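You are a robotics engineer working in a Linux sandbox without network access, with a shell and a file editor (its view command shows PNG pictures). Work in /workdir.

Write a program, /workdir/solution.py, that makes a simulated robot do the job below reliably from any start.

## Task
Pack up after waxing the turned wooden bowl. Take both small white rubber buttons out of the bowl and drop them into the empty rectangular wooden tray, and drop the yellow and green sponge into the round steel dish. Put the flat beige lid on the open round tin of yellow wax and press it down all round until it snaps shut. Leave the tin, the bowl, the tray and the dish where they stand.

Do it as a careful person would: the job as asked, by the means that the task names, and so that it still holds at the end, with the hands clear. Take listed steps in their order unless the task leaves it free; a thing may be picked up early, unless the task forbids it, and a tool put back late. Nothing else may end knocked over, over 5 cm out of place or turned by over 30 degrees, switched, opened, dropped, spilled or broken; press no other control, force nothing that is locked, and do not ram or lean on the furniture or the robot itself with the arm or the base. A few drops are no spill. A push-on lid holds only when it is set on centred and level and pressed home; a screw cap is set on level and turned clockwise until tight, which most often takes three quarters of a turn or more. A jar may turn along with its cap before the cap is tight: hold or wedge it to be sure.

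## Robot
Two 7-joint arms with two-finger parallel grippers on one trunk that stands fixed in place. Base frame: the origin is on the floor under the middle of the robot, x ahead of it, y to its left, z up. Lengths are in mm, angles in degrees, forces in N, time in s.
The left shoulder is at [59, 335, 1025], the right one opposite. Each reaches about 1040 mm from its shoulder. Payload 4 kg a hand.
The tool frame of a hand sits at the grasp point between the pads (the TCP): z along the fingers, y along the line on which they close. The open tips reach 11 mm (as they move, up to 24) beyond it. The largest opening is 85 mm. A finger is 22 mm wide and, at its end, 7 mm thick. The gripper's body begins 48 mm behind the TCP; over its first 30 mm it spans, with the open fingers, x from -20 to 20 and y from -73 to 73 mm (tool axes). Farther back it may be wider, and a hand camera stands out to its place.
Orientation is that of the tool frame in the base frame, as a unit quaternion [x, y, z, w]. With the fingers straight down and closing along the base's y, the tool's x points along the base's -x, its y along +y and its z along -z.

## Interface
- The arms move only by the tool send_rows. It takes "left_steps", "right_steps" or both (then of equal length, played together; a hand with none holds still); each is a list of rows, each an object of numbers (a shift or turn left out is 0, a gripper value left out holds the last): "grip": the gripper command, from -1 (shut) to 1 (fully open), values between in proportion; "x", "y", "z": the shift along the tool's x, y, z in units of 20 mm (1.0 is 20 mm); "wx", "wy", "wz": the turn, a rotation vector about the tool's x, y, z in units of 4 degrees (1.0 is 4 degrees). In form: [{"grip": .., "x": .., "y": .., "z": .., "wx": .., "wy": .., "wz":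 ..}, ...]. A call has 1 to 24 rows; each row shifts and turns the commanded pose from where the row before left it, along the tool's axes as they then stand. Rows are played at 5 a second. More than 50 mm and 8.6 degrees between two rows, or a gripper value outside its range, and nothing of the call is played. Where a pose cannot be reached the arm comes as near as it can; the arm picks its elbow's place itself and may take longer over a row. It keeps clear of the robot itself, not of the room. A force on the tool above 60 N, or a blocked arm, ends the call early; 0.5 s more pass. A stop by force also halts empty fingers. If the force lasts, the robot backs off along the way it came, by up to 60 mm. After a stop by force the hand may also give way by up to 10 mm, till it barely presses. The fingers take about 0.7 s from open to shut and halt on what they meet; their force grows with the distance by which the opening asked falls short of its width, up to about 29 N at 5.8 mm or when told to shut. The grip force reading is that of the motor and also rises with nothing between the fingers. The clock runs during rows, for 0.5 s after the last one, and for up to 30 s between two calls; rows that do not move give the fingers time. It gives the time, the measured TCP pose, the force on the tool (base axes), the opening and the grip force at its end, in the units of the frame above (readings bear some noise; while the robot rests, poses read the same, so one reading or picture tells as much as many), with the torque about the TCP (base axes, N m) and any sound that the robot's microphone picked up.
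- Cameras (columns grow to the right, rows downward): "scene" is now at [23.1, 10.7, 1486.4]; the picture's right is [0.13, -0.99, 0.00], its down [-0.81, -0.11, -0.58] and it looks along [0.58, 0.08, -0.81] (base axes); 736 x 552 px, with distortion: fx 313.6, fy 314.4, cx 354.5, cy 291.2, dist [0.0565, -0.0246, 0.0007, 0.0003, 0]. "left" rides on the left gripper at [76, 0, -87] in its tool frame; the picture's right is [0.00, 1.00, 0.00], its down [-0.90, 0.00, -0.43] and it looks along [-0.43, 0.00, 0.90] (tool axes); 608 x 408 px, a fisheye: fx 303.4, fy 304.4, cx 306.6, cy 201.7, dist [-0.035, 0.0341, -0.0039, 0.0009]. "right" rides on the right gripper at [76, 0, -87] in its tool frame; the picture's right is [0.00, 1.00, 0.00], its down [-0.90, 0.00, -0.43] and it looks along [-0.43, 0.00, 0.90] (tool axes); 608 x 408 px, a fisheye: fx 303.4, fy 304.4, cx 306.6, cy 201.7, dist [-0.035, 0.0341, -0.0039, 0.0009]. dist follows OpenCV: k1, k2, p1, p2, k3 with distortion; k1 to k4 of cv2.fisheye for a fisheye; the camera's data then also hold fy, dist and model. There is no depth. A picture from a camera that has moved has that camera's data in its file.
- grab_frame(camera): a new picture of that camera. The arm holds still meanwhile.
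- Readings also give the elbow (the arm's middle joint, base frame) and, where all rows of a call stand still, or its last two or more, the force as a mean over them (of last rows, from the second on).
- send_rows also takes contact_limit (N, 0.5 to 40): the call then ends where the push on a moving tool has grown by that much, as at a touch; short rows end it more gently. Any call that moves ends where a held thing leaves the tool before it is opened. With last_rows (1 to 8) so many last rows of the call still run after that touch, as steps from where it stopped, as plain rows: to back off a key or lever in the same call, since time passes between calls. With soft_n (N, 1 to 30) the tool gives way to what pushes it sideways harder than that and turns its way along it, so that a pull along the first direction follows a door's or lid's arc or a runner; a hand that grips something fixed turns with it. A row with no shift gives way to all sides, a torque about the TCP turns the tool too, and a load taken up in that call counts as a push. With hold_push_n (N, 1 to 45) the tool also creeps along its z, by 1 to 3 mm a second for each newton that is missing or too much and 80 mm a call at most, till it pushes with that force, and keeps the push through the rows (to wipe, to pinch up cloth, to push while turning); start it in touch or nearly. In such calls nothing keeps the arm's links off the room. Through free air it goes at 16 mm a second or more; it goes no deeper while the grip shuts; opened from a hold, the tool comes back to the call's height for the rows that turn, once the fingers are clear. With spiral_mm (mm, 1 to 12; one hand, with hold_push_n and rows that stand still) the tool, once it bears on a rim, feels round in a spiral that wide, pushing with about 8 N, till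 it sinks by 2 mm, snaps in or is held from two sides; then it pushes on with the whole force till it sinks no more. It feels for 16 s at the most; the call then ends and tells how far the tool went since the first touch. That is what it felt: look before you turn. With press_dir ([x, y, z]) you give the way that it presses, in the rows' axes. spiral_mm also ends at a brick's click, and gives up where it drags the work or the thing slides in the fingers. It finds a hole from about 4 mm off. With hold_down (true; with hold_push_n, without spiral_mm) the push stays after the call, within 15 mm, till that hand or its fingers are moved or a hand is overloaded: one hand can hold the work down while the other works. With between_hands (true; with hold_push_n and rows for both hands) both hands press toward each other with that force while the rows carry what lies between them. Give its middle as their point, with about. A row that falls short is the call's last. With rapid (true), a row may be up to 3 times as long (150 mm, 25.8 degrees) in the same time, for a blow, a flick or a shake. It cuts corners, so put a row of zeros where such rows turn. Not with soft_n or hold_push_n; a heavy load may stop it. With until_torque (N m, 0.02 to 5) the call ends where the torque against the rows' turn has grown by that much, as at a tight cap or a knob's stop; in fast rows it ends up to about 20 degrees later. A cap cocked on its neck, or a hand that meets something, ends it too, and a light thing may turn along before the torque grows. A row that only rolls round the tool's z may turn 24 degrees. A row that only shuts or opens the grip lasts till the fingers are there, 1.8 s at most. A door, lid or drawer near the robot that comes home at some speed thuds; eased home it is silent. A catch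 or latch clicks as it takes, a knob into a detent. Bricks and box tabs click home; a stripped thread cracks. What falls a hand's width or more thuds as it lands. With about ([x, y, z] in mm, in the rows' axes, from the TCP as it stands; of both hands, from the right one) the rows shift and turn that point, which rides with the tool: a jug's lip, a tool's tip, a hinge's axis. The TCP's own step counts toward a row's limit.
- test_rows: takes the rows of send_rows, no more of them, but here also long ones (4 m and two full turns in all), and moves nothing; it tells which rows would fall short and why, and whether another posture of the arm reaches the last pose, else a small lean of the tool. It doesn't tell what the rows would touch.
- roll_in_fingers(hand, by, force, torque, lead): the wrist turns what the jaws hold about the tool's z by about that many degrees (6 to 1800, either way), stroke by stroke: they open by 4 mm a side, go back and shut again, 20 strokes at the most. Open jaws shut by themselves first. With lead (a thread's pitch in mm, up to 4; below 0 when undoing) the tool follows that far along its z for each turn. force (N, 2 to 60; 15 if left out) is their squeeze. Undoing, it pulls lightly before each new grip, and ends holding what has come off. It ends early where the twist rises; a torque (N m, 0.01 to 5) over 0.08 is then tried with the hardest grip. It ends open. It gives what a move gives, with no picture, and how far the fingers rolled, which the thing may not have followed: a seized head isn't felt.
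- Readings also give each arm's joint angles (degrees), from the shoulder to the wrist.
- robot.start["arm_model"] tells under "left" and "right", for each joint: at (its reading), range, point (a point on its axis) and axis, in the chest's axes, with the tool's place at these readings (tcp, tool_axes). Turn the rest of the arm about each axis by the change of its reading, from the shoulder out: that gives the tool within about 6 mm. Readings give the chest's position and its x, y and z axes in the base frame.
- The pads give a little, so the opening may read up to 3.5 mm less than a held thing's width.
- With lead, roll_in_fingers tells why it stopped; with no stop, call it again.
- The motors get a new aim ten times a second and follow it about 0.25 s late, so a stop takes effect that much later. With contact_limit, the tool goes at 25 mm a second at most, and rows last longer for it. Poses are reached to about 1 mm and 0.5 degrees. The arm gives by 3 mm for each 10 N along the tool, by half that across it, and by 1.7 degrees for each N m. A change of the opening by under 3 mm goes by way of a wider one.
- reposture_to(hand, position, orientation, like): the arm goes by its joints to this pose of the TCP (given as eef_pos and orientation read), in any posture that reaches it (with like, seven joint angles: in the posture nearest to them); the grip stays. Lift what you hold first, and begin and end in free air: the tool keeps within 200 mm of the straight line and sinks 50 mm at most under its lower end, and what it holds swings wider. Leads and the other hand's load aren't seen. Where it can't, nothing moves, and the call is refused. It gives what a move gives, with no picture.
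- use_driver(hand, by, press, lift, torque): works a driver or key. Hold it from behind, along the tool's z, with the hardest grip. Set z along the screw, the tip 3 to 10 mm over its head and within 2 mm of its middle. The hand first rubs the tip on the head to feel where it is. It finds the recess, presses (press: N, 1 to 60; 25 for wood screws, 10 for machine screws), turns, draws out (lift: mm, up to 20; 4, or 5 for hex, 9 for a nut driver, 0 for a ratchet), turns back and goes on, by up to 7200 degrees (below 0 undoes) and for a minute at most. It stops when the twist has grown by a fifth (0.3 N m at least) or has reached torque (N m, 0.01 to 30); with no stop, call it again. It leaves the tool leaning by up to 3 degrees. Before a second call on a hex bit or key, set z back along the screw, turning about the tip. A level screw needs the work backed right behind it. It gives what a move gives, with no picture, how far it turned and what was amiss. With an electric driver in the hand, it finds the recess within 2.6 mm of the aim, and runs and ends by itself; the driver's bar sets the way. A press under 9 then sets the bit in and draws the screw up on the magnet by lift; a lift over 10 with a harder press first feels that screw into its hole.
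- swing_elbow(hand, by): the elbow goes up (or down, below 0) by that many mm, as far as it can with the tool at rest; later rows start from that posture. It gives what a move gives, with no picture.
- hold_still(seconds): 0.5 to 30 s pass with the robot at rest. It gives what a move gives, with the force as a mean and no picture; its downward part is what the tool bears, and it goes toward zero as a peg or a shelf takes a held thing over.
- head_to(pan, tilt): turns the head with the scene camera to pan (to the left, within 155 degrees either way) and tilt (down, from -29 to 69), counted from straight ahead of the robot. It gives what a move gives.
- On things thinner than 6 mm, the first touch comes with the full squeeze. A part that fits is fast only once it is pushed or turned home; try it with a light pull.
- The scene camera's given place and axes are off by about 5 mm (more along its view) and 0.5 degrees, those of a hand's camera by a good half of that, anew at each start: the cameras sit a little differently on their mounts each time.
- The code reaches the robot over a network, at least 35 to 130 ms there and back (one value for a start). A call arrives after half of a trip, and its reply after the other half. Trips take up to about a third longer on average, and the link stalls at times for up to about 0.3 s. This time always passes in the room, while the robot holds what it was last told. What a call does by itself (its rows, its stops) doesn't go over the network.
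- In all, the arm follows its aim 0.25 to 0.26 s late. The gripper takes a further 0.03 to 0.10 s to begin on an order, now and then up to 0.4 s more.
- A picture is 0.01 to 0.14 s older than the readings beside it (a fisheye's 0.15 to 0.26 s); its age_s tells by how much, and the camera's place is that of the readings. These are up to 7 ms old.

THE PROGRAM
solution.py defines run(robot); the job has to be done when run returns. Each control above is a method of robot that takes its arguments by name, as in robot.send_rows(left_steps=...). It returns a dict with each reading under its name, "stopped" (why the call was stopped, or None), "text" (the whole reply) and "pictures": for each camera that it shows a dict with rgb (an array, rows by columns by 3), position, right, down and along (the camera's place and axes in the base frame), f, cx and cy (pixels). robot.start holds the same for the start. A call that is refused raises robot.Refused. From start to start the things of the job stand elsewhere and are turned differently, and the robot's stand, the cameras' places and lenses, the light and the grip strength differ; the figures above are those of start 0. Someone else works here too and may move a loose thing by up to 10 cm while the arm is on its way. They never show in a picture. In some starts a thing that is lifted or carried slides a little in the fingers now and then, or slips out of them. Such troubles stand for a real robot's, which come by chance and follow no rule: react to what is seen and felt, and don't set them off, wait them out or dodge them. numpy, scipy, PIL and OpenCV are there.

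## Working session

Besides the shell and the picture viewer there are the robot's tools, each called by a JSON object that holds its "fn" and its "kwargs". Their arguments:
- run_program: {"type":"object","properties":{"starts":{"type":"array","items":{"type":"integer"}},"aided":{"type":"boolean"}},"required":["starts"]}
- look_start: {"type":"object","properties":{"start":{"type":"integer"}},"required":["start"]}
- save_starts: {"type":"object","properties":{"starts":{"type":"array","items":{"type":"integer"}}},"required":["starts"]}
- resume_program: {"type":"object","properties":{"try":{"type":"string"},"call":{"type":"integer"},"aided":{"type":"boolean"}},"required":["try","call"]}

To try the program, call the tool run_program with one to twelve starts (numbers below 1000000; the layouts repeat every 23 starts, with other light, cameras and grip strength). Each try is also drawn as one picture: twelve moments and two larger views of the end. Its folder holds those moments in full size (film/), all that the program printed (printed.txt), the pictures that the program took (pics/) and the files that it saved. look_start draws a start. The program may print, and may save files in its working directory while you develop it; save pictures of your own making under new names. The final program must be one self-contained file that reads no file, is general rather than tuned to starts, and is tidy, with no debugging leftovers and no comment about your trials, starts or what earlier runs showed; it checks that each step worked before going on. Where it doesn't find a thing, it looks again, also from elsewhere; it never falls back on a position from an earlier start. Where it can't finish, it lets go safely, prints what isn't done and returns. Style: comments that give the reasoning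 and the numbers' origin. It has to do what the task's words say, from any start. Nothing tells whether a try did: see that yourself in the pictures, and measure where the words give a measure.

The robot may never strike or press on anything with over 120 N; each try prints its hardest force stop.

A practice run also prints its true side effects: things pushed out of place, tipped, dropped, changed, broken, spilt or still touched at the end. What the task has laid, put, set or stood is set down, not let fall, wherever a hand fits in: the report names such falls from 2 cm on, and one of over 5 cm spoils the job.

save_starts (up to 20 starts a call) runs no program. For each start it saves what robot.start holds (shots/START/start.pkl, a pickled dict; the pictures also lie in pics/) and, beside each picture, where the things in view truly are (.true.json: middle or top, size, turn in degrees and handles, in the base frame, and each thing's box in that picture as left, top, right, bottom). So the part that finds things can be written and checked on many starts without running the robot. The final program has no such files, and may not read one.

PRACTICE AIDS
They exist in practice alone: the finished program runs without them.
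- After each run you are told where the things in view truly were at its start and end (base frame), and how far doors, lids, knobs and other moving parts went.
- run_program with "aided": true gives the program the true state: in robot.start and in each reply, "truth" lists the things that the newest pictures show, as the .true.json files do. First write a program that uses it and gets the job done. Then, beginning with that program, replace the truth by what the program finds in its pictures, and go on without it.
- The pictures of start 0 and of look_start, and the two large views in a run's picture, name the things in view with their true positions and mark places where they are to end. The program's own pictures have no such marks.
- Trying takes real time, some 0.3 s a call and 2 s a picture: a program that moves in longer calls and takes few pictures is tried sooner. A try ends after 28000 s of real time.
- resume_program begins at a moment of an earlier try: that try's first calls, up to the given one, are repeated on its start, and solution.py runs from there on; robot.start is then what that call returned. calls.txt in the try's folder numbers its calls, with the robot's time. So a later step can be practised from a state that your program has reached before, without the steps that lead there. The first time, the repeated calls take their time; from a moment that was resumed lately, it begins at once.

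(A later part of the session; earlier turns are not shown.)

{"fn": "run_program", "kwargs": {"starts": [155,156,157,158,159,160,161,162,163,164,165,166]}}

```text
start 155: the program ran to its end; ended at 397 s after 264 calls; force stops 0; side effects: none; picture: runs/049_start155/film.png
truly, at the start (base frame, mm): tin of beeswax polish middle [684.0, -179.0, 927.0], turned -156.0 degrees; rubber gripping button middle [778.0, 80.0, 874.0], turned -90.0 degrees; button tray middle [609.0, 329.0, 863.0], turned -93.0 degrees; rubber gripping button middle [822.0, 80.0, 874.0], turned -90.0 degrees; waxing sponge middle [800.0, 32.0, 870.0]; steel parts dish middle [871.0, -207.0, 873.0], turned 179.0 degrees; turned cherry bowl middle [800.0, 50.0, 882.0], turned -90.0 degrees; cherry bowl blank middle [680.0, -200.0, 882.0], turned -90.0 degrees
truly, at the end (base frame, mm): tin of beeswax polish middle [683.0, -183.0, 927.0], turned -156.0 degrees; rubber gripping button middle [608.0, 302.0, 872.0], turned -24.0 degrees; button tray middle [609.0, 329.0, 863.0], turned -93.0 degrees; rubber gripping button middle [609.0, 349.0, 864.0], turned 0.0 degrees; waxing sponge middle [868.0, -200.0, 867.0]; steel parts dish middle [871.0, -207.0, 873.0], turned 179.0 degrees; drilled plywood strip middle [650.0, -650.0, 858.0], turned -90.0 degrees
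truly, parts that move: tool drawer slides from 0 (shut) to 330 (open) mm: 0 at the start, 0 to 0 on the way, 0 at the end; third plywood jaw slides from 0 (shut) to 18 (open) mm: 0 at the start, 0 to 0 on the way, 0 at the end; fourth plywood jaw slides from 0 (shut) to 18 (open) mm: -0 at the start, -0 to -0 on the way, -0 at the end; fixings drawer slides from 0 (shut) to 330 (open) mm: 0 at the start, 0 to 0 on the way, 0 at the end; second plywood jaw slides from 0 (shut) to 18 (open) mm: 0 at the start, 0 to 0 on the way, 0 at the end; first plywood jaw slides from 0 (shut) to 18 (open) mm: 0 at the start, 0 to 0 on the way, 0 at the end; press ram slides from 0 (shut) to 29 (open) mm: 0 at the start, 0 to 0 on the way, 0 at the end; finishing drawer slides from 0 (shut) to 330 (open) mm: 0 at the start, 0 to 0 on the way, 0 at the end

start 156: the program ran to its end; ended at 396 s after 262 calls; force stops 0; side effects: none; picture: runs/049_start156/film.png
truly, at the start (base frame, mm): tin of beeswax polish middle [645.0, -151.0, 927.0], turned 65.0 degrees; rubber gripping button middle [728.0, 130.0, 874.0], turned -90.0 degrees; button tray middle [643.0, 482.0, 863.0], turned 144.0 degrees; rubber gripping button middle [772.0, 130.0, 874.0], turned -90.0 degrees; waxing sponge middle [750.0, 82.0, 870.0]; steel parts dish middle [818.0, -188.0, 873.0], turned 8.0 degrees; cherry bowl blank middle [630.0, -150.0, 882.0], turned -90.0 degrees; wax tin lid middle [580.0, -340.0, 855.0], turned -90.0 degrees; turned cherry bowl middle [750.0, 100.0, 882.0], turned -90.0 degrees
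truly, at the end (base frame, mm): tin of beeswax polish middle [645.0, -153.0, 927.0], turned 64.0 degrees; rubber gripping button middle [668.0, 463.0, 872.0], turned -7.0 degrees; button tray middle [643.0, 482.0, 863.0], turned 144.0 degrees; rubber gripping button middle [616.0, 500.0, 872.0], turned 12.0 degrees; waxing sponge middle [816.0, -189.0, 867.0]; steel parts dish middle [818.0, -188.0, 873.0], turned 8.0 degrees; drilled plywood strip middle [600.0, -600.0, 858.0], turned -90.0 degrees
truly, parts that move: tool drawer slides from 0 (shut) to 330 (open) mm: 0 at the start, 0 to 0 on the way, 0 at the end; third plywood jaw slides from 0 (shut) to 18 (open) mm: 0 at the start, 0 to 0 on the way, 0 at the end; fourth plywood jaw slides from 0 (shut) to 18 (open) mm: -0 at the start, -0 to -0 on the way, -0 at the end; press ram slides from 0 (shut) to 29 (open) mm: 0 at the start, 0 to 0 on the way, 0 at the end; fixings drawer slides from 0 (shut) to 330 (open) mm: 0 at the start, 0 to 0 on the way, 0 at the end; drill stop button slides from 0 (shut) to 3 (open) mm: -0 at the start, -0 to -0 on the way, -0 at the end; drill spindle turns from 0 (shut) to 360 (open) degrees: 0 at the start, 0 to 0 on the way, 0 at the end; drill start button slides from 0 (shut) to 3 (open) mm: -0 at the start, -0 to -0 on the way, -0 at the end

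start 157: the program ran to its end; ended at 358 s after 242 calls; force stops 0; side effects: none; picture: runs/049_start157/film.png
truly, at the start (base frame, mm): tin of beeswax polish middle [603.0, -205.0, 927.0], turned 12.0 degrees; rubber gripping button middle [678.0, 80.0, 874.0], turned -90.0 degrees; button tray middle [622.0, 301.0, 863.0], turned 175.0 degrees; rubber gripping button middle [722.0, 80.0, 874.0], turned -90.0 degrees; waxing sponge middle [700.0, 32.0, 870.0]; steel parts dish middle [783.0, -206.0, 873.0], turned 103.0 degrees; cherry bowl blank middle [580.0, -200.0, 882.0], turned -90.0 degrees; wax tin lid middle [530.0, -390.0, 855.0], turned -90.0 degrees
truly, at the end (base frame, mm): tin of beeswax polish middle [602.0, -204.0, 927.0], turned 12.0 degrees; rubber gripping button middle [650.0, 301.0, 872.0], turned -20.0 degrees; button tray middle [622.0, 301.0, 863.0], turned 175.0 degrees; rubber gripping button middle [590.0, 305.0, 872.0], turned -2.0 degrees; waxing sponge middle [784.0, -210.0, 867.0]; steel parts dish middle [783.0, -206.0, 873.0], turned 103.0 degrees; drilled plywood strip middle [550.0, -650.0, 858.0], turned -90.0 degrees
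truly, parts that move: tool drawer slides from 0 (shut) to 330 (open) mm: 0 at the start, 0 to 0 on the way, 0 at the end; third plywood jaw slides from 0 (shut) to 18 (open) mm: 0 at the start, 0 to 0 on the way, 0 at the end; fourth plywood jaw slides from 0 (shut) to 18 (open) mm: -0 at the start, -0 to -0 on the way, -0 at the end; press ram slides from 0 (shut) to 29 (open) mm: 0 at the start, 0 to 0 on the way, 0 at the end; fixings drawer slides from 0 (shut) to 330 (open) mm: 0 at the start, 0 to 0 on the way, 0 at the end; second plywood jaw slides from 0 (shut) to 18 (open) mm: 0 at the start, 0 to 0 on the way, 0 at the end; drill table slides from 0 (shut) to 32 (open) mm: 0 at the start, 0 to 0 on the way, 0 at the end; drill stop button slides from 0 (shut) to 3 (open) mm: -0 at the start, -0 to -0 on the way, -0 at the end

start 158: the program ran to its end; ended at 382 s after 259 calls; force stops 0; side effects: none; picture: runs/049_start158/film.png
truly, at the start (base frame, mm): tin of beeswax polish middle [617.0, -145.0, 927.0], turned 110.0 degrees; rubber gripping button middle [728.0, 130.0, 874.0], turned -90.0 degrees; button tray middle [622.0, 559.0, 863.0], turned -78.0 degrees; rubber gripping button middle [772.0, 130.0, 874.0], turned -90.0 degrees; waxing sponge middle [750.0, 82.0, 870.0]; steel parts dish middle [824.0, -152.0, 873.0], turned 168.0 degrees; cherry bowl blank middle [630.0, -150.0, 882.0], turned -90.0 degrees; turned cherry bowl middle [750.0, 100.0, 882.0], turned -90.0 degrees
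truly, at the end (base frame, mm): tin of beeswax polish middle [617.0, -148.0, 927.0], turned 110.0 degrees; rubber gripping button middle [627.0, 532.0, 872.0], turned 6.0 degrees; button tray middle [622.0, 559.0, 863.0], turned -78.0 degrees; rubber gripping button middle [631.0, 580.0, 864.0], turned 54.0 degrees; waxing sponge middle [821.0, -148.0, 867.0]; steel parts dish middle [824.0, -152.0, 873.0], turned 168.0 degrees; drilled plywood strip middle [600.0, -600.0, 858.0], turned -90.0 degrees
truly, parts that move: tool drawer slides from 0 (shut) to 330 (open) mm: 0 at the start, 0 to 0 on the way, 0 at the end; third plywood jaw slides from 0 (shut) to 18 (open) mm: 0 at the start, 0 to 0 on the way, 0 at the end; fourth plywood jaw slides from 0 (shut) to 18 (open) mm: -0 at the start, -0 to -0 on the way, -0 at the end; fixings drawer slides from 0 (shut) to 330 (open) mm: 0 at the start, 0 to 0 on the way, 0 at the end; drill stop button slides from 0 (shut) to 3 (open) mm: -0 at the start, -0 to -0 on the way, -0 at the end; drill spindle turns from 0 (shut) to 360 (open) degrees: 0 at the start, 0 to 0 on the way, 0 at the end; drill start button slides from 0 (shut) to 3 (open) mm: -0 at the start, -0 to -0 on the way, -0 at the end; drill table slides from 0 (shut) to 32 (open) mm: 0 at the start, 0 to 0 on the way, 0 at the end

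start 159: the program ran to its end; ended at 367 s after 242 calls; force stops 0; side effects: none; picture: runs/049_start159/film.png
truly, at the start (base frame, mm): tin of beeswax polish middle [555.0, -100.0, 927.0], turned -90.0 degrees; rubber gripping button middle [678.0, 180.0, 874.0], turned -90.0 degrees; button tray middle [540.0, 400.0, 863.0], turned -179.0 degrees; rubber gripping button middle [722.0, 180.0, 874.0], turned -90.0 degrees; waxing sponge middle [700.0, 132.0, 870.0]; steel parts dish middle [780.0, -120.0, 873.0], turned -90.0 degrees; cherry bowl blank middle [580.0, -100.0, 882.0], turned -90.0 degrees; wax tin lid middle [530.0, -290.0, 855.0], turned -90.0 degrees
truly, at the end (base frame, mm): tin of beeswax polish middle [555.0, -99.0, 927.0], turned -89.0 degrees; rubber gripping button middle [569.0, 403.0, 872.0], turned -11.0 degrees; button tray middle [540.0, 400.0, 863.0], turned -179.0 degrees; rubber gripping button middle [512.0, 400.0, 872.0], turned -139.0 degrees; waxing sponge middle [778.0, -117.0, 867.0]; steel parts dish middle [780.0, -120.0, 873.0], turned -90.0 degrees; drilled plywood strip middle [550.0, -550.0, 858.0], turned -90.0 degrees
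truly, parts that move: tool drawer slides from 0 (shut) to 330 (open) mm: 0 at the start, 0 to 0 on the way, 0 at the end; third plywood jaw slides from 0 (shut) to 18 (open) mm: 0 at the start, 0 to 0 on the way, 0 at the end; fourth plywood jaw slides from 0 (shut) to 18 (open) mm: -0 at the start, -0 to -0 on the way, -0 at the end; fixings drawer slides from 0 (shut) to 330 (open) mm: 0 at the start, 0 to 0 on the way, 0 at the end; second plywood jaw slides from 0 (shut) to 18 (open) mm: 0 at the start, 0 to 0 on the way, 0 at the end; first plywood jaw slides from 0 (shut) to 18 (open) mm: 0 at the start, 0 to 0 on the way, 0 at the end; press ram slides from 0 (shut) to 29 (open) mm: 0 at the start, 0 to 0 on the way, 0 at the end; finishing drawer slides from 0 (shut) to 330 (open) mm: 0 at the start, 0 to 0 on the way, 0 at the end

start 160: the program ran to its end; ended at 377 s after 262 calls; force stops 0; side effects: none; picture: runs/049_start160/film.png
truly, at the start (base frame, mm): tin of beeswax polish middle [622.0, -135.0, 927.0], turned 6.0 degrees; rubber gripping button middle [728.0, 130.0, 874.0], turned -90.0 degrees; button tray middle [557.0, 377.0, 863.0], turned 97.0 degrees; rubber gripping button middle [772.0, 130.0, 874.0], turned -90.0 degrees; waxing sponge middle [750.0, 82.0, 870.0]; steel parts dish middle [830.0, -170.0, 873.0], turned -90.0 degrees; cherry bowl blank middle [630.0, -150.0, 882.0], turned -90.0 degrees; wax tin lid middle [580.0, -340.0, 855.0], turned -90.0 degrees
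truly, at the end (base frame, mm): tin of beeswax polish middle [620.0, -140.0, 927.0], turned 5.0 degrees; rubber gripping button middle [558.0, 348.0, 872.0], turned -2.0 degrees; button tray middle [557.0, 377.0, 863.0], turned 97.0 degrees; rubber gripping button middle [551.0, 409.0, 872.0], turned 4.0 degrees; waxing sponge middle [828.0, -171.0, 867.0]; steel parts dish middle [830.0, -170.0, 873.0], turned -90.0 degrees; drilled plywood strip middle [600.0, -600.0, 858.0], turned -90.0 degrees
truly, parts that move: tool drawer slides from 0 (shut) to 330 (open) mm: 0 at the start, 0 to 0 on the way, 0 at the end; third plywood jaw slides from 0 (shut) to 18 (open) mm: 0 at the start, 0 to 0 on the way, 0 at the end; fourth plywood jaw slides from 0 (shut) to 18 (open) mm: -0 at the start, -0 to -0 on the way, -0 at the end; fixings drawer slides from 0 (shut) to 330 (open) mm: 0 at the start, 0 to 0 on the way, 0 at the end; second plywood jaw slides from 0 (shut) to 18 (open) mm: 0 at the start, 0 to 0 on the way, 0 at the end; first plywood jaw slides from 0 (shut) to 18 (open) mm: 0 at the start, 0 to 0 on the way, 0 at the end; press ram slides from 0 (shut) to 29 (open) mm: 0 at the start, 0 to 0 on the way, 0 at the end; finishing drawer slides from 0 (shut) to 330 (open) mm: 0 at the start, 0 to 0 on the way, 0 at the end

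start 161: the program ran to its end; ended at 359 s after 242 calls; force stops 0; side effects: none; picture: runs/049_start161/film.png
truly, at the start (base frame, mm): tin of beeswax polish middle [584.0, -123.0, 927.0], turned -99.0 degrees; rubber gripping button middle [678.0, 180.0, 874.0], turned -90.0 degrees; button tray middle [581.0, 534.0, 863.0], turned 89.0 degrees; rubber gripping button middle [722.0, 180.0, 874.0], turned -90.0 degrees; waxing sponge middle [700.0, 132.0, 870.0]; steel parts dish middle [771.0, -133.0, 873.0], turned -115.0 degrees; cherry bowl blank middle [580.0, -100.0, 882.0], turned -90.0 degrees; wax tin lid middle [530.0, -290.0, 855.0], turned -90.0 degrees; turned cherry bowl middle [700.0, 150.0, 882.0], turned -90.0 degrees; drilled plywood strip middle [735.0, -350.0, 858.0], turned -94.0 degrees
truly, at the end (base frame, mm): tin of beeswax polish middle [584.0, -121.0, 927.0], turned -99.0 degrees; rubber gripping button middle [583.0, 564.0, 872.0], turned 8.0 degrees; button tray middle [581.0, 534.0, 863.0], turned 89.0 degrees; rubber gripping button middle [582.0, 503.0, 872.0], turned -119.0 degrees; waxing sponge middle [770.0, -132.0, 867.0]; steel parts dish middle [771.0, -133.0, 873.0], turned -115.0 degrees; drilled plywood strip middle [550.0, -550.0, 858.0], turned -90.0 degrees
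truly, parts that move: press ram slides from 0 (shut) to 29 (open) mm: 0 at the start, 0 to 0 on the way, 0 at the end; tool drawer slides from 0 (shut) to 330 (open) mm: 0 at the start, 0 to 0 on the way, 0 at the end; fourth plywood jaw slides from 0 (shut) to 18 (open) mm: -0 at the start, -0 to -0 on the way, -0 at the end; third plywood jaw slides from 0 (shut) to 18 (open) mm: 0 at the start, 0 to 0 on the way, 0 at the end; slotted anvil plate turns from 0 (shut) to 270 (open) degrees: 0 at the start, 0 to 0 on the way, 0 at the end; fixings drawer slides from 0 (shut) to 330 (open) mm: 0 at the start, 0 to 0 on the way, 0 at the end; drill stop button slides from 0 (shut) to 3 (open) mm: -0 at the start, -0 to -0 on the way, -0 at the end; drill spindle turns from 0 (shut) to 360 (open) degrees: 0 at the start, 0 to 0 on the way, 0 at the end

start 162: the program ran to its end; ended at 378 s after 242 calls; force stops 0; side effects: none; picture: runs/049_start162/film.png
truly, at the start (base frame, mm): tin of beeswax polish middle [663.0, -154.0, 927.0], turned -178.0 degrees; rubber gripping button middle [778.0, 130.0, 874.0], turned -90.0 degrees; button tray middle [601.0, 391.0, 863.0], turned -70.0 degrees; rubber gripping button middle [822.0, 130.0, 874.0], turned -90.0 degrees; waxing sponge middle [800.0, 82.0, 870.0]; steel parts dish middle [880.0, -170.0, 873.0], turned -90.0 degrees
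truly, at the end (base frame, mm): tin of beeswax polish middle [662.0, -153.0, 927.0], turned -178.0 degrees; rubber gripping button middle [612.0, 365.0, 872.0], turned -12.0 degrees; button tray middle [601.0, 391.0, 863.0], turned -70.0 degrees; rubber gripping button middle [595.0, 402.0, 865.0], turned 16.0 degrees; waxing sponge middle [878.0, -167.0, 867.0]; steel parts dish middle [880.0, -170.0, 873.0], turned -90.0 degrees; drilled plywood strip middle [650.0, -600.0, 858.0], turned -90.0 degrees
truly, parts that move: tool drawer slides from 0 (shut) to 330 (open) mm: 0 at the start, 0 to 0 on the way, 0 at the end; third plywood jaw slides from 0 (shut) to 18 (open) mm: 0 at the start, 0 to 0 on the way, 0 at the end; fourth plywood jaw slides from 0 (shut) to 18 (open) mm: -0 at the start, -0 to -0 on the way, -0 at the end; fixings drawer slides from 0 (shut) to 330 (open) mm: 0 at the start, 0 to 0 on the way, 0 at the end; second plywood jaw slides from 0 (shut) to 18 (open) mm: 0 at the start, 0 to 0 on the way, 0 at the end; first plywood jaw slides from 0 (shut) to 18 (open) mm: 0 at the start, 0 to 0 on the way, 0 at the end; press ram slides from 0 (shut) to 29 (open) mm: 0 at the start, 0 to 0 on the way, 0 at the end; finishing drawer slides from 0 (shut) to 330 (open) mm: 0 at the start, 0 to 0 on the way, 0 at the end

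start 163: the program ran to its end; ended at 376 s after 255 calls; force stops 0; side effects: none; picture: runs/049_start163/film.png
truly, at the start (base frame, mm): tin of beeswax polish middle [645.0, -148.0, 927.0], turned 96.0 degrees; rubber gripping button middle [728.0, 130.0, 874.0], turned -90.0 degrees; button tray middle [641.0, 402.0, 863.0], turned 91.0 degrees; rubber gripping button middle [772.0, 130.0, 874.0], turned -90.0 degrees; waxing sponge middle [750.0, 82.0, 870.0]; steel parts dish middle [802.0, -113.0, 873.0], turned -90.0 degrees; cherry bowl blank middle [630.0, -150.0, 882.0], turned -90.0 degrees; wax tin lid middle [580.0, -340.0, 855.0], turned -90.0 degrees
truly, at the end (base frame, mm): tin of beeswax polish middle [647.0, -150.0, 927.0], turned 97.0 degrees; rubber gripping button middle [641.0, 374.0, 872.0], turned -10.0 degrees; button tray middle [641.0, 402.0, 863.0], turned 91.0 degrees; rubber gripping button middle [639.0, 435.0, 872.0], turned 6.0 degrees; waxing sponge middle [806.0, -116.0, 867.0]; steel parts dish middle [802.0, -113.0, 873.0], turned -90.0 degrees; drilled plywood strip middle [600.0, -600.0, 858.0], turned -90.0 degrees
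truly, parts that move: tool drawer slides from 0 (shut) to 330 (open) mm: 0 at the start, 0 to 0 on the way, 0 at the end; third plywood jaw slides from 0 (shut) to 18 (open) mm: 0 at the start, 0 to 0 on the way, 0 at the end; fourth plywood jaw slides from 0 (shut) to 18 (open) mm: -0 at the start, -0 to -0 on the way, -0 at the end; press ram slides from 0 (shut) to 29 (open) mm: 0 at the start, 0 to 0 on the way, 0 at the end; fixings drawer slides from 0 (shut) to 330 (open) mm: 0 at the start, 0 to 0 on the way, 0 at the end; drill stop button slides from 0 (shut) to 3 (open) mm: -0 at the start, -0 to -0 on the way, -0 at the end; drill spindle turns from 0 (shut) to 360 (open) degrees: 0 at the start, 0 to 0 on the way, 0 at the end; second plywood jaw slides from 0 (shut) to 18 (open) mm: 0 at the start, 0 to 0 on the way, 0 at the end

start 164: the program ran to its end; ended at 377 s after 258 calls; force stops 0; side effects: none; picture: runs/049_start164/film.png
truly, at the start (base frame, mm): tin of beeswax polish middle [609.0, -129.0, 927.0], turned -88.0 degrees; rubber gripping button middle [728.0, 130.0, 874.0], turned -90.0 degrees; button tray middle [627.0, 396.0, 863.0], turned 160.0 degrees; rubber gripping button middle [772.0, 130.0, 874.0], turned -90.0 degrees; waxing sponge middle [750.0, 82.0, 870.0]; steel parts dish middle [830.0, -170.0, 873.0], turned -90.0 degrees; cherry bowl blank middle [630.0, -150.0, 882.0], turned -90.0 degrees; wax tin lid middle [580.0, -340.0, 855.0], turned -90.0 degrees; turned cherry bowl middle [750.0, 100.0, 882.0], turned -90.0 degrees
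truly, at the end (base frame, mm): tin of beeswax polish middle [607.0, -128.0, 927.0], turned -87.0 degrees; rubber gripping button middle [653.0, 385.0, 872.0], turned 1.0 degrees; button tray middle [627.0, 396.0, 863.0], turned 160.0 degrees; rubber gripping button middle [598.0, 406.0, 872.0], turned 3.0 degrees; waxing sponge middle [825.0, -166.0, 867.0]; steel parts dish middle [830.0, -170.0, 873.0], turned -90.0 degrees; drilled plywood strip middle [600.0, -600.0, 858.0], turned -90.0 degrees
truly, parts that move: tool drawer slides from 0 (shut) to 330 (open) mm: 0 at the start, 0 to 0 on the way, 0 at the end; third plywood jaw slides from 0 (shut) to 18 (open) mm: 0 at the start, 0 to 0 on the way, 0 at the end; fourth plywood jaw slides from 0 (shut) to 18 (open) mm: -0 at the start, -0 to -0 on the way, -0 at the end; fixings drawer slides from 0 (shut) to 330 (open) mm: 0 at the start, 0 to 0 on the way, 0 at the end; drill stop button slides from 0 (shut) to 3 (open) mm: -0 at the start, -0 to -0 on the way, -0 at the end; second plywood jaw slides from 0 (shut) to 18 (open) mm: 0 at the start, 0 to 0 on the way, 0 at the end; first plywood jaw slides from 0 (shut) to 18 (open) mm: 0 at the start, 0 to 0 on the way, 0 at the end; drill table slides from 0 (shut) to 32 (open) mm: 0 at the start, 0 to 0 on the way, 0 at the end

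start 165: the program ran to its end; ended at 369 s after 251 calls; force stops 0; side effects: none; picture: runs/049_start165/film.png
truly, at the start (base frame, mm): tin of beeswax polish middle [674.0, -77.0, 927.0], turned 9.0 degrees; rubber gripping button middle [778.0, 180.0, 874.0], turned -90.0 degrees; button tray middle [635.0, 584.0, 863.0], turned -107.0 degrees; rubber gripping button middle [822.0, 180.0, 874.0], turned -90.0 degrees; waxing sponge middle [800.0, 132.0, 870.0]; steel parts dish middle [858.0, -71.0, 873.0], turned 81.0 degrees
truly, at the end (base frame, mm): tin of beeswax polish middle [672.0, -76.0, 927.0], turned 9.0 degrees; rubber gripping button middle [627.0, 556.0, 872.0], turned 4.0 degrees; button tray middle [635.0, 584.0, 863.0], turned -107.0 degrees; rubber gripping button middle [639.0, 597.0, 865.0], turned -15.0 degrees; waxing sponge middle [852.0, -68.0, 867.0]; steel parts dish middle [858.0, -71.0, 873.0], turned 81.0 degrees; drilled plywood strip middle [650.0, -550.0, 858.0], turned -90.0 degrees
truly, parts that move: tool drawer slides from 0 (shut) to 330 (open) mm: 0 at the start, 0 to 0 on the way, 0 at the end; third plywood jaw slides from 0 (shut) to 18 (open) mm: 0 at the start, 0 to 0 on the way, 0 at the end; fourth plywood jaw slides from 0 (shut) to 18 (open) mm: -0 at the start, -0 to -0 on the way, -0 at the end; fixings drawer slides from 0 (shut) to 330 (open) mm: 0 at the start, 0 to 0 on the way, 0 at the end; drill stop button slides from 0 (shut) to 3 (open) mm: -0 at the start, -0 to -0 on the way, -0 at the end; drill spindle turns from 0 (shut) to 360 (open) degrees: 0 at the start, 0 to 0 on the way, 0 at the end; drill start button slides from 0 (shut) to 3 (open) mm: -0 at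 the start, -0 to -0 on the way, -0 at the end; drill table slides from 0 (shut) to 32 (open) mm: 0 at the start, 0 to 0 on the way, 0 at the end

start 166: the program ran to its end; ended at 358 s after 243 calls; force stops 0; side effects: none; picture: runs/049_start166/film.png
truly, at the start (base frame, mm): tin of beeswax polish middle [628.0, -96.0, 927.0], turned -147.0 degrees; rubber gripping button middle [728.0, 180.0, 874.0], turned -90.0 degrees; button tray middle [692.0, 447.0, 863.0], turned -1.0 degrees; rubber gripping button middle [772.0, 180.0, 874.0], turned -90.0 degrees; waxing sponge middle [750.0, 132.0, 870.0]; steel parts dish middle [830.0, -120.0, 873.0], turned -90.0 degrees; wax tin lid middle [580.0, -290.0, 855.0], turned -90.0 degrees; cherry bowl blank middle [630.0, -100.0, 882.0], turned -90.0 degrees
truly, at the end (base frame, mm): tin of beeswax polish middle [627.0, -95.0, 927.0], turned -148.0 degrees; rubber gripping button middle [667.0, 446.0, 872.0], turned -5.0 degrees; button tray middle [692.0, 447.0, 863.0], turned -1.0 degrees; rubber gripping button middle [722.0, 450.0, 872.0], turned 22.0 degrees; waxing sponge middle [828.0, -121.0, 867.0]; steel parts dish middle [830.0, -120.0, 873.0], turned -90.0 degrees; drilled plywood strip middle [600.0, -550.0, 858.0], turned -90.0 degrees
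truly, parts that move: tool drawer slides from 0 (shut) to 330 (open) mm: 0 at the start, 0 to 0 on the way, 0 at the end; third plywood jaw slides from 0 (shut) to 18 (open) mm: 0 at the start, 0 to 0 on the way, 0 at the end; fourth plywood jaw slides from 0 (shut) to 18 (open) mm: -0 at the start, -0 to -0 on the way, -0 at the end; press ram slides from 0 (shut) to 29 (open) mm: 0 at the start, 0 to 0 on the way, 0 at the end; fixings drawer slides from 0 (shut) to 330 (open) mm: 0 at the start, 0 to 0 on the way, 0 at the end; drill spindle turns from 0 (shut) to 360 (open) degrees: 0 at the start, 0 to 0 on the way, 0 at the end; drill stop button slides from 0 (shut) to 3 (open) mm: -0 at the start, -0 to -0 on the way, -0 at the end; drill table slides from 0 (shut) to 32 (open) mm: 0 at the start, 0 to 0 on the way, 0 at the end
```

```bash
cd /workdir && for d in runs/049_start*; do echo "$d: $(cat $d/printed.txt | tr '\n' '|')"; done; python3 dev/endview.py 049; cat dev/endview.py; for d in runs/049_start*; do echo "$d $(grep -ci -E 'snap|click' $d/calls.txt)"; done
```

```text
runs/049_start155: 
runs/049_start156: 
runs/049_start157: 
runs/049_start158: 
runs/049_start159: 
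runs/049_start160: 
runs/049_start161: 
runs/049_start162: 
runs/049_start163: 
runs/049_start164: 
runs/049_start165: 
runs/049_start166: 
import sys, glob, json, numpy as np, cv2, importlib.util
from PIL import Image, ImageDraw
spec = importlib.util.spec_from_file_location("s", "/workdir/solution.py"); s = importlib.util.module_from_spec(spec); sys.modules["s"]=s; spec.loader.exec_module(s)
runs = sorted(glob.glob(f"/workdir/runs/{sys.argv[1]}_start*"))
W, H = 304, 204
sheet = Image.new("RGB", (4 * W, ((len(runs) + 1) // 2) * H))
for i, r in enumerate(runs):
    last = sorted(glob.glob(r + "/pics/*_right.png"))[-1]
    a = Image.open(last).convert("RGB").resize((W, H))
    f = sorted(glob.glob(r + "/film/*"))
    b = Image.open([x for x in f if x.endswith((".png", ".jpg"))][-1]).convert("RGB")
    w, h = b.size
    b = b.crop((int(w*.15), int(h*.25), int(w*.8), int(h*.25) + int(w*.65*H/W))).resize((W, H))
    ImageDraw.Draw(a).text((4, 4), r[-3:], fill=(255, 255, 0))
    sheet.paste(a, ((i % 2) * 2 * W, (i // 2) * H)); sheet.paste(b, ((i % 2) * 2 * W + W, (i // 2) * H))
sheet.save("/workdir/view/ends.png")
runs/049_start155 0
runs/049_start156 0
runs/049_start157 0
runs/049_start158 0
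runs/049_start159 0
runs/049_start160 0
runs/049_start161 0
runs/049_start162 0
runs/049_start163 0
runs/049_start164 0
runs/049_start165 0
runs/049_start166 0
```

```bash
cd /workdir && sed -n 520,960p solution.py
```

```text
        return (np.array(self.now[hand + "_eef_pos"], float),
                Rotation.from_quat(self.now[hand + "_orientation"]).as_matrix())

    def force(self, hand):
        return np.array(self.now[hand + "_wrist_force"], float)

    def opening(self, hand):
        return self.now[hand + "_grip_width"]

    def is_holding(self, hand):
        """Empty fingers either meet or, at rest, read a grip force of 0.1 N; the sponge gives 3 N."""
        return self.opening(hand) > 2.0 and self.now[hand + "_grasp_force"] > 1.0

    def rest(self):
        """Lets the arms come to rest, so that a picture and the readings agree."""
        self.note(self.robot.hold_still(seconds=0.5))

    def send(self, rows, **options):
        """Plays each hand's rows, 24 to a call. False if something ended them early."""
        for first in range(0, len(next(iter(rows.values()))), 24):
            batch = {hand + "_steps": steps[first:first + 24] for hand, steps in rows.items()}
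            try:
                self.note(self.robot.send_rows(**batch, **options))
            except self.robot.Refused as refusal:
                raise Trouble(f"a move was refused: {refusal}") from refusal
            if self.now["stopped"]:
                return False
        return True

    def grip(self, hand, opening):
        self.send({hand: [{"grip": float(np.clip(2 * opening / FULL_OPENING - 1, -1, 1))}]})

    def path(self, hand, position, axes):
        """The way to a pose as a function of 0 to 1, with its length and its turn. The last joint
        is at zero when the camera faces away from the shoulder, so the hand always turns through
        that side and never runs into the joint's limit."""
        start, start_axes = self.pose(hand)
        (spin0, lean0), (spin1, lean1) = spin_and_lean(start_axes), spin_and_lean(axes)
        wound = self.now[hand + "_joint angles"][6] * (1 if hand == "right" else -1)
        front0, front1 = bearing(start - SHOULDER[hand]), bearing(position - SHOULDER[hand])
        spin0 = front0 + wound + wrap(spin0 - front0 - wound)
        spin1 = front1 + wrap(spin1 - front1)

        def pose_at(t):
            return start + t * (position - start), attitude(spin0 + t * (spin1 - spin0), lean0 + t * (lean1 - lean0))

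        return pose_at, np.linalg.norm(position - start), abs(spin1 - spin0) + np.linalg.norm(lean1 - lean0)

    def move(self, goals, step=40.0, **options):
        """Takes hands to their poses in rows of `step` mm and 8 degrees at most."""
        paths = {hand: self.path(hand, *goal) for hand, goal in goals.items()}
        count = int(np.ceil(max(max(length / step, angle / 8.0, 1) for _, length, angle in paths.values())))
        rows = {}
        for hand, (pose_at, _, _) in paths.items():
            poses = [pose_at(k / count) for k in range(count + 1)]
            rows[hand] = [row_between(*a, *b) for a, b in zip(poses, poses[1:])]
        return self.send(rows, **options)

    def go(self, goals, step=40.0, within=8.0):
        """A move through free air that has to arrive; it is repeated to get within so many mm."""
        for _ in range(3):
            if not self.move(goals, step):
                raise Trouble(f"a move ended early: {self.now['stopped']}")
            miss = max(np.linalg.norm(self.pose(hand)[0] - goal[0]) for hand, goal in goals.items())
            if miss <= within:
                return
        if miss > 8.0:
            raise Trouble("a pose is out of reach")

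    def rise(self, hand, z, step=20.0):
        """Where the hand has to draw back on the way up, it first climbs out of the dish's depth."""
        position, axes = self.pose(hand)
        if position[2] < z - 55 and apart(overhead(hand, position, axes, z)[0], position) > 0:
            self.go({hand: overhead(hand, position, axes, position[2] + 45)}, step)
        if position[2] < z - 5:
            self.go({hand: overhead(hand, position, axes, z)}, step)

    def swing(self, hand, position, axes, halvings=2):
        """A long move by the joints, which ends with the elbow straight up. In straight rows past
        the shoulder the arm may twist itself up to its joints' limits. The robot refuses an arc
        that bulges too far from the straight line; that one is gone in two halves."""
        side, front = 1 if hand == "right" else -1, bearing(position - WRIST_TO_TCP * axes[:, 2] - SHOULDER[hand])
        spin, lean = spin_and_lean(axes)
        like = [side * front, 35.0, 0.0, 75.0, 0.0, 70.0 - lean @ heading(front), side * wrap(spin - front)]
        try:
            self.note(self.robot.reposture_to(hand=hand, position=position.tolist(), like=[float(q) for q in like],
                                              orientation=Rotation.from_matrix(axes).as_quat().tolist()))
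        except self.robot.Refused as refusal:
            if not halvings:
                raise Trouble(f"a move was refused: {refusal}") from refusal
            pose_at = self.path(hand, position, axes)[0]
            self.swing(hand, *pose_at(0.5), halvings - 1)
            self.swing(hand, position, axes, halvings - 1)
        if self.now["stopped"]:
            raise Trouble(f"a move ended early: {self.now['stopped']}")

    def travel(self, hand, position, axes, within=8.0):
        """Up, across and down."""
        self.rise(hand, self.travel_z)
        if hand in self.parked:
            self.parked.remove(hand)
            self.swing(hand, *overhead(hand, position, axes, max(position[2], SWING_Z)))
        elif abs(self.now[hand + "_joint angles"][2]) > 45:     # the elbow sinks sideways over many moves
            self.note(self.robot.swing_elbow(hand=hand, by=150.0))
        if position[2] < self.travel_z - 5:
            self.go({hand: overhead(hand, position, axes, self.travel_z)})
        self.go({hand: (position, axes)}, within=within)

    def lower(self, hand, position, axes, limit=2.0):
        """Moves slowly toward a pose. True if the hand or its load met something on the way."""
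        return not self.move({hand: (position, axes)}, step=4.0, contact_limit=limit)

    def park(self, *hands):
        """Beside the trunk, short of the bench, where the head camera sees past the arms."""
        for hand in hands:
            if hand not in self.parked:
                side = np.sign(SHOULDER[hand][1])
                self.rise(hand, SWING_Z, 30.0)
                self.swing(hand, np.array([330.0, 620.0 * side, 1130.0]), attitude(20.0 * side))
                self.parked.add(hand)


# ================================ Choosing poses ================================

def hand_points(opening):
    """Points on the outside of a hand, in tool axes: closely set on the fingers, which thicken
    toward their links, and loosely on the body, the wrist and the camera."""
    points = []
    for back in (0, 6, 12, 18, 26, 34, 44):
        thickness = FINGER_END + 0.6 * max(0, back - 14)
        across = np.linspace(-1, 1, 5) * (FINGER_HALF_WIDTH + 3 * (back > 20))
        points += [(x, side * y, tip_reach(opening) - back)
                   for x in across for y in (opening / 2, opening / 2 + thickness) for side in (-1, 1)]
    points += [(x, y, z) for x in (-20, 20) for y in np.linspace(-73, 73, 7) for z in (-48, -78)]
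    points += [(*(45 * heading(angle))[:2], z) for angle in range(0, 360, 30) for z in (-85, -120, -170, -230)]
    points += [CAMERA_AT + (x, y, z) for x in (-20, 20) for y in (-22, 22) for z in (-25, 10)]
    return np.array(points, float)


# Obstacles are functions that give the distance of points from them. Each reaches down to the
# bench, so a pose that is clear of them can also be reached straight from above.

def column(centre, radius, top):
    return lambda p: np.maximum(np.linalg.norm(p[..., :2] - centre[:2], axis=-1) - radius, p[..., 2] - top)


def outside_of(points, spot, size):
    """How far points lie outside a level rectangle; below zero within it."""
    along, across = (abs((points - spot.at) @ heading(spot.yaw + angle)) for angle in (0, 90))
    return np.maximum(along - size[0] / 2, across - size[1] / 2)


def small_thing(spot):
    if spot.size[0] == spot.size[1]:
        return column(spot.at, spot.size[0] / 2, spot.at[2])
    return lambda p: np.maximum(outside_of(p, spot, spot.size), p[..., 2] - spot.at[2])


def basin(spot, radius, inside):
    def distance(p):
        r = np.linalg.norm(p[..., :2] - spot.at[:2], axis=-1)
        from_wall = np.interp(p[..., 2], inside[1], inside[0], right=np.inf) - r
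        return np.maximum(r - radius, np.minimum(p[..., 2] - np.interp(r, *inside), from_wall))
    return distance


def tray_walls(spot):
    def distance(p):
        outside = outside_of(p, spot, TRAY_SIZE)
        hollow = np.minimum(-outside - TRAY_WALL, p[..., 2] - TRAY_FLOOR_Z)
        return np.maximum.reduce([outside, hollow, p[..., 2] - TRAY_RIM_Z])
    return distance


def clearance(obstacles, positions, axes, opening):
    """The least distance from a hand to the obstacles, for one pose or for a stack of them."""
    points = positions[..., None, :] + hand_points(opening) @ np.swapaxes(axes, -1, -2)
    return np.min([obstacle(points).min(-1) for obstacle in obstacles], axis=0)


def attitudes(hand, point):
    """A stack of ways to hold the hand over a point, and what speaks against each. A lean about
    the closing line leaves the pads upright and costs little; a lean along it costs more."""
    front = bearing(point - SHOULDER[hand])
    choices = [(spin, pitch, roll) for spin in range(-100, 101, 10) for pitch in range(-40, 51, 5)
               for roll in (-24, -16, -8, 0, 8, 16, 24)]
    spin, pitch, roll = np.array(choices, float).T
    upright = np.stack([heading(front + spin), heading(front + spin - 90), -UP + 0 * heading(spin)], -1)
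    axes = upright @ Rotation.from_euler("XY", np.column_stack([roll, pitch]), degrees=True).as_matrix()
    return axes, 0.005 * abs(spin) + 0.03 * abs(pitch) + 0.12 * abs(roll)


def plan_grasp(hand, thing, obstacles, failed):
    """The grasp from above that leaves the most room round the fingers, up to 6 mm, and is
    otherwise the most upright and the deepest. It shuns the closing lines (bearings) that have
    `failed`. Gives the score, the position, the axes, the thing's width between the fingers, and
    their opening."""
    all_axes, all_costs = attitudes(hand, thing.at)
    closing = np.degrees(np.arctan2(all_axes[:, 1, 1], all_axes[:, 0, 1]))
    all_costs += sum(8.0 * (abs(wrap(closing - line, 180)) < 30) for line in failed)
    length, width, height = thing.size
    sides = [(width, 0 * closing)] if length == width else [
        (width, abs(wrap(closing - thing.yaw - 90, 180))), (length, abs(wrap(closing - thing.yaw, 180)))]
    best = (-np.inf,)
    for span, askew in sides:
        for raised in (4.0, 8.0, 12.0):
            if raised > height - 11:
                continue
            # The pads meet the thing 8 mm behind their tips; their lowest corner stays `raised`
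            # over the thing's foot.
            positions = thing.at - (tip_reach(span) - 8) * all_axes[:, :, 2]
            tips = hand_points(span)[:20]
            positions[:, 2] = thing.at[2] - height + raised - (all_axes[:, 2] @ tips.T).min(1)
            usable = (askew <= 12) & (reach_to_spare(hand, positions, all_axes) > 3)
            if not usable.any():
                continue
            positions, axes = positions[usable], all_axes[usable]
            costs = all_costs[usable] + 0.1 * askew[usable] + 0.15 * raised
            costs += 3.0 * (thing.size == LYING_BUTTON and span == length)     # held by its screw, it may pop out
            swept = clearance(obstacles, positions, axes, span)     # all the way that the fingers close
            for gap in np.minimum([4.0, 6.0, 9.0, 15.0, 22.0], (FULL_OPENING - span) / 2):
                swept = np.minimum(swept, clearance(obstacles, positions, axes, span + 2 * gap))
                room = np.minimum(swept, clearance([small_thing(thing)], positions, axes, span + 2 * gap))
                scores = np.minimum(room, 6.0) - costs + 0.1 * min(gap, 9.0) + 0.01 * gap
                k = scores.argmax()
                if scores[k] > best[0]:
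                    best = scores[k], positions[k], axes[k], span, span + 2 * gap
    if len(best) == 1:
        raise Trouble("it lies out of reach")
    return best


def plan_release(hand, foot, hold, obstacles):
    """The pose that stands a held thing on the point `foot`, tilted as little as reach and room
    allow."""
    axes, costs = attitudes(hand, foot)
    positions = foot - axes @ hold.foot
    usable = reach_to_spare(hand, positions, axes) > 3
    if not usable.any():
        raise Trouble("its place is out of reach")
    positions, axes, costs = positions[usable], axes[usable], costs[usable]
    tilt = np.degrees(np.arccos(np.clip(axes[:, 2] @ hold.up, -1, 1)))
    room = np.minimum(clearance(obstacles, positions + 4 * UP, axes, hold.opening), 6.0)
    k = (room - 0.3 * tilt - 0.2 * costs).argmax()
    return positions[k], axes[k]


# ================================ Keeping track of the bench ================================

GAZES = ((4, 45), (28, 48), (-22, 48), (0, 33), (0, 58))    # the head's pan and tilt


class Bench:
    """Where the large things were last seen, and the ways of looking for them."""

    def __init__(self, arms):
        self.arms = arms
        self.things = {}
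        self.mounts = {}
        self.greys = {}
        self.lid_height_error = 0.0
        self.gazes = itertools.cycle(GAZES)

    def look(self, camera):
        self.arms.rest()
        picture = self.arms.robot.grab_frame(camera=camera)["pictures"][camera]
        view = View(picture, self.mounts.get(camera, np.zeros(6)), self.greys.get(camera))
        self.greys[camera] = view.grey
        return view

    def look_at(self, hand, target, distance, **manner):
        self.arms.travel(hand, *look_pose(hand, target, distance, **manner))
        return self.look(hand)

    def survey(self, names, ruled_out=()):
        """Looks over the bench with the head, turning it until all these things are seen. No two
        surveys begin with the same view, and places that a hand has `ruled_out` are passed over."""
        missing = list(names)
        for pan, tilt in itertools.islice(self.gazes, len(GAZES)):
            self.arms.robot.head_to(pan=pan, tilt=tilt)
            view = self.look("scene")
            for point in ruled_out:
                view.blot_out(point)
            seen = {name: FINDERS[name](view) for name in missing}
            self.things.update({name: spot for name, spot in seen.items() if spot})
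            missing = [name for name in missing if not seen[name]]
            if not missing:
                break

    def locate(self, name, hand, distance=250.0, aim=8.0):
        """Measures a thing from right above. If it is not where it was, the hand looks from higher
        up and then the head looks. Gives the view that showed it."""
        ruled_out = []
        for attempt in range(4):
            if name in self.things:
                for extra in (0.0, 0.0, 140.0, 0.0):
                    expected = self.things[name].at
                    view = self.look_at(hand, expected, distance + extra, aim=aim, spin=25.0 * attempt)
                    spot = FINDERS[name](view, expected)
                    if spot:
                        self.things[name] = spot
                        if not extra and apart(spot.at, expected) < 35:
                            return view
                ruled_out.append(self.things[name].at)
            self.arms.rise(hand, TRAVEL_Z + 150, 40.0)
            self.survey([name], ruled_out)
        raise Trouble(f"the {name} is not to be seen")

    def calibrate(self, hand):
        """Finds a hand camera's true mounting from five views of the wax, and the tin with it.
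        Turns show the sideways error, the slanted and the far view the error in depth."""
        for _ in range(3):
            view = self.locate("tin", hand, 260.0)
            views, centres = [], []
            for manner in (None, (200.0, -80.0, 12.0), (190.0, 0.0, 52.0), (180.0, 0.0, 12.0), (200.0, 80.0, 12.0)):
                if manner:
                    view = self.look_at(hand, self.things["tin"].at, manner[0], spin=manner[1], lean=manner[2])
                spot = find_tin(view, self.things["tin"].at) or self.things["tin"]
                centre = fit_disc(view, spot.at, WAX_DISC)
                if centre is None:
                    break
                views.append(view)
                centres.append(centre)
            else:
                mount, centre, disagreement = fit_mount(views, centres)
                if disagreement < 0.4:      # more than that, and the tin has moved between the views
                    self.mounts[hand], self.things["tin"] = mount, Spot(centre)
                    blank = find_blank(views[0], centre)
                    self.things["blank"] = blank or Spot(centre)
                    return
        raise Trouble("the tin cannot be measured")

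    def measure_tin(self):
        """With the right camera, which will also centre the lid, so that its errors cancel."""
        view = self.locate("tin", "right", 170.0)
        centre = fit_disc(view, self.things["tin"].at, WAX_DISC)
        if centre is not None:
            self.things["tin"] = Spot(centre)

    def measure_lid(self, view, guess):
        """Blur and glare make the lid look up to 3 mm too low; the error found on the bench is
        taken off."""
        seen = fit_lid(view, guess + self.lid_height_error * UP)
        return seen and (seen[0] - self.lid_height_error * UP, seen[1])

    def obstacles(self):
        shapes = {"bowl": lambda spot: basin(spot, BOWL_RADIUS, BOWL_INSIDE),
                  "dish": lambda spot: basin(spot, DISH_RADIUS, DISH_INSIDE),
                  "tray": tray_walls,
                  "blank": lambda spot: column(spot.at, BLANK_RADIUS, BLANK_TOP_Z),
                  "tin": lambda spot: column(spot.at, LID_RADIUS, TIN_TOP_Z)}
        return [shape(self.things[name]) for name, shape in shapes.items() if name in self.things]

    def holds(self, name, point):
        """Whether a point lies within the bowl, the dish or the tray."""
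        spot = self.things[name]
        if name == "tray":
            return outside_of(point, spot, TRAY_SIZE) < -TRAY_WALL / 2
        return apart(point, spot.at) < {"bowl": BOWL_RADIUS, "dish": DISH_RADIUS}[name] - 8

    def floor_under(self, point):
        for name, inside in (("bowl", BOWL_INSIDE), ("dish", DISH_INSIDE)):
            if name in self.things and self.holds(name, point):
                return float(np.interp(apart(point, self.things[name].at), *inside))
        if "tray" in self.things and self.holds("tray", point):
            return TRAY_FLOOR_Z
        if "blank" in self.things and apart(point, self.things["blank"].at) < BLANK_RADIUS:
            return BLANK_TOP_Z
        return BENCH_Z


# ================================ The buttons and the sponge ================================

@dataclass(frozen=True)
class Kind:
    """One sort of small thing, and how it is handled."""
    name: str
    count: int
    container: str
    hand: str
    find: Callable
    find_fallen: Callable
    squeezed_to: float      # of its width; 0 is the full grip
    carry_z: float          # the TCP's height on the way
    look_from: float        # the camera's distance from the container before setting it down


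# A button that falls bounces far, so it is carried just over the bowl's rim. The sponge has to
# pass the tin, and the full grip would crush it flat.
BUTTONS = Kind("button", 2, "tray", "left", find_buttons, find_fallen_buttons, 0.0, BOWL_RIM_Z + 57, 195.0)
SPONGE = Kind("sponge", 1, "dish", "right", find_sponge, find_sponge, 0.5, TRAVEL_Z, 250.0)
FLOORS = {"bowl": BOWL_INSIDE[1][0], "dish": DISH_INSIDE[1][0], "tray": TRAY_FLOOR_Z}
APPROACH = 62.0         # the bowl's depth and a margin: so far above its goal a hand slows down


@dataclass
class Hold:
    """A thing in the fingers: the opening that frees it, its foot and its upright in tool axes,
    and the pose in which it was taken."""
    opening: float
    foot: np.ndarray
    up: np.ndarray
    taken_at: tuple


def contents(bench, view, kind, container):
    found = kind.find(view, bench.things[container].at, FLOORS[container])
    return [thing for thing in found if bench.holds(container, thing.at)]


def look_into(bench, hand, container):
    """Looks straight down into a container, and gives the small things in it by kind."""
    bench.arms.rise(hand, TRAVEL_Z)
    bench.arms.grip(hand, FULL_OPENING)
    bench.locate(container, hand)
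    view = bench.look_at(hand, at_height(bench.things[container].at, FLOORS[container] + 25), 190.0, aim=None)
    return {kind: contents(bench, view, kind, container) for kind in (BUTTONS, SPONGE)}


def look_for_stray(bench, kind, lost_at):
    """Searches the bench for a fallen thing, in a ring of views round the place where it was lost
    (a button rolls 10 cm and more). A find has to show again in the same place, from right above
    or from a step aside; a lamp's gleam on the floor moves with the camera. Gives the thing,
    followed by its neighbours."""
    bowl = bench.things["bowl"].at
    back = bowl[0] + 60      # tall tools stand further back

    def strays(near, floor_z, distance=200.0, span=70.0, aside=0.0):
        view = bench.look_at(kind.hand, near + aside * heading(bearing(near - bowl)), distance, aim=None)
        found = [thing for thing in kind.find_fallen(view, near, floor_z, span) if thing.at[0] < back
                 and apart(thing.at, SHOULDER[kind.hand]) < 900 and not bench.holds(kind.container, thing.at)]
        return sorted(found, key=lambda thing: apart(thing.at, near))

    for shift in [np.zeros(3), *(170.0 * heading(np.arange(0.0, 360.0, 60.0)))]:
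        middle = at_height(lost_at + shift, BENCH_Z)
        middle[0] = np.clip(middle[0], back - 260, back - 20)
        if apart(middle, SHOULDER[kind.hand]) > 860:
            continue
        for find in strays(middle, BENCH_Z, 320.0, 160.0):
            sightings = [find]
            for aside in (0.0, 50.0):
```

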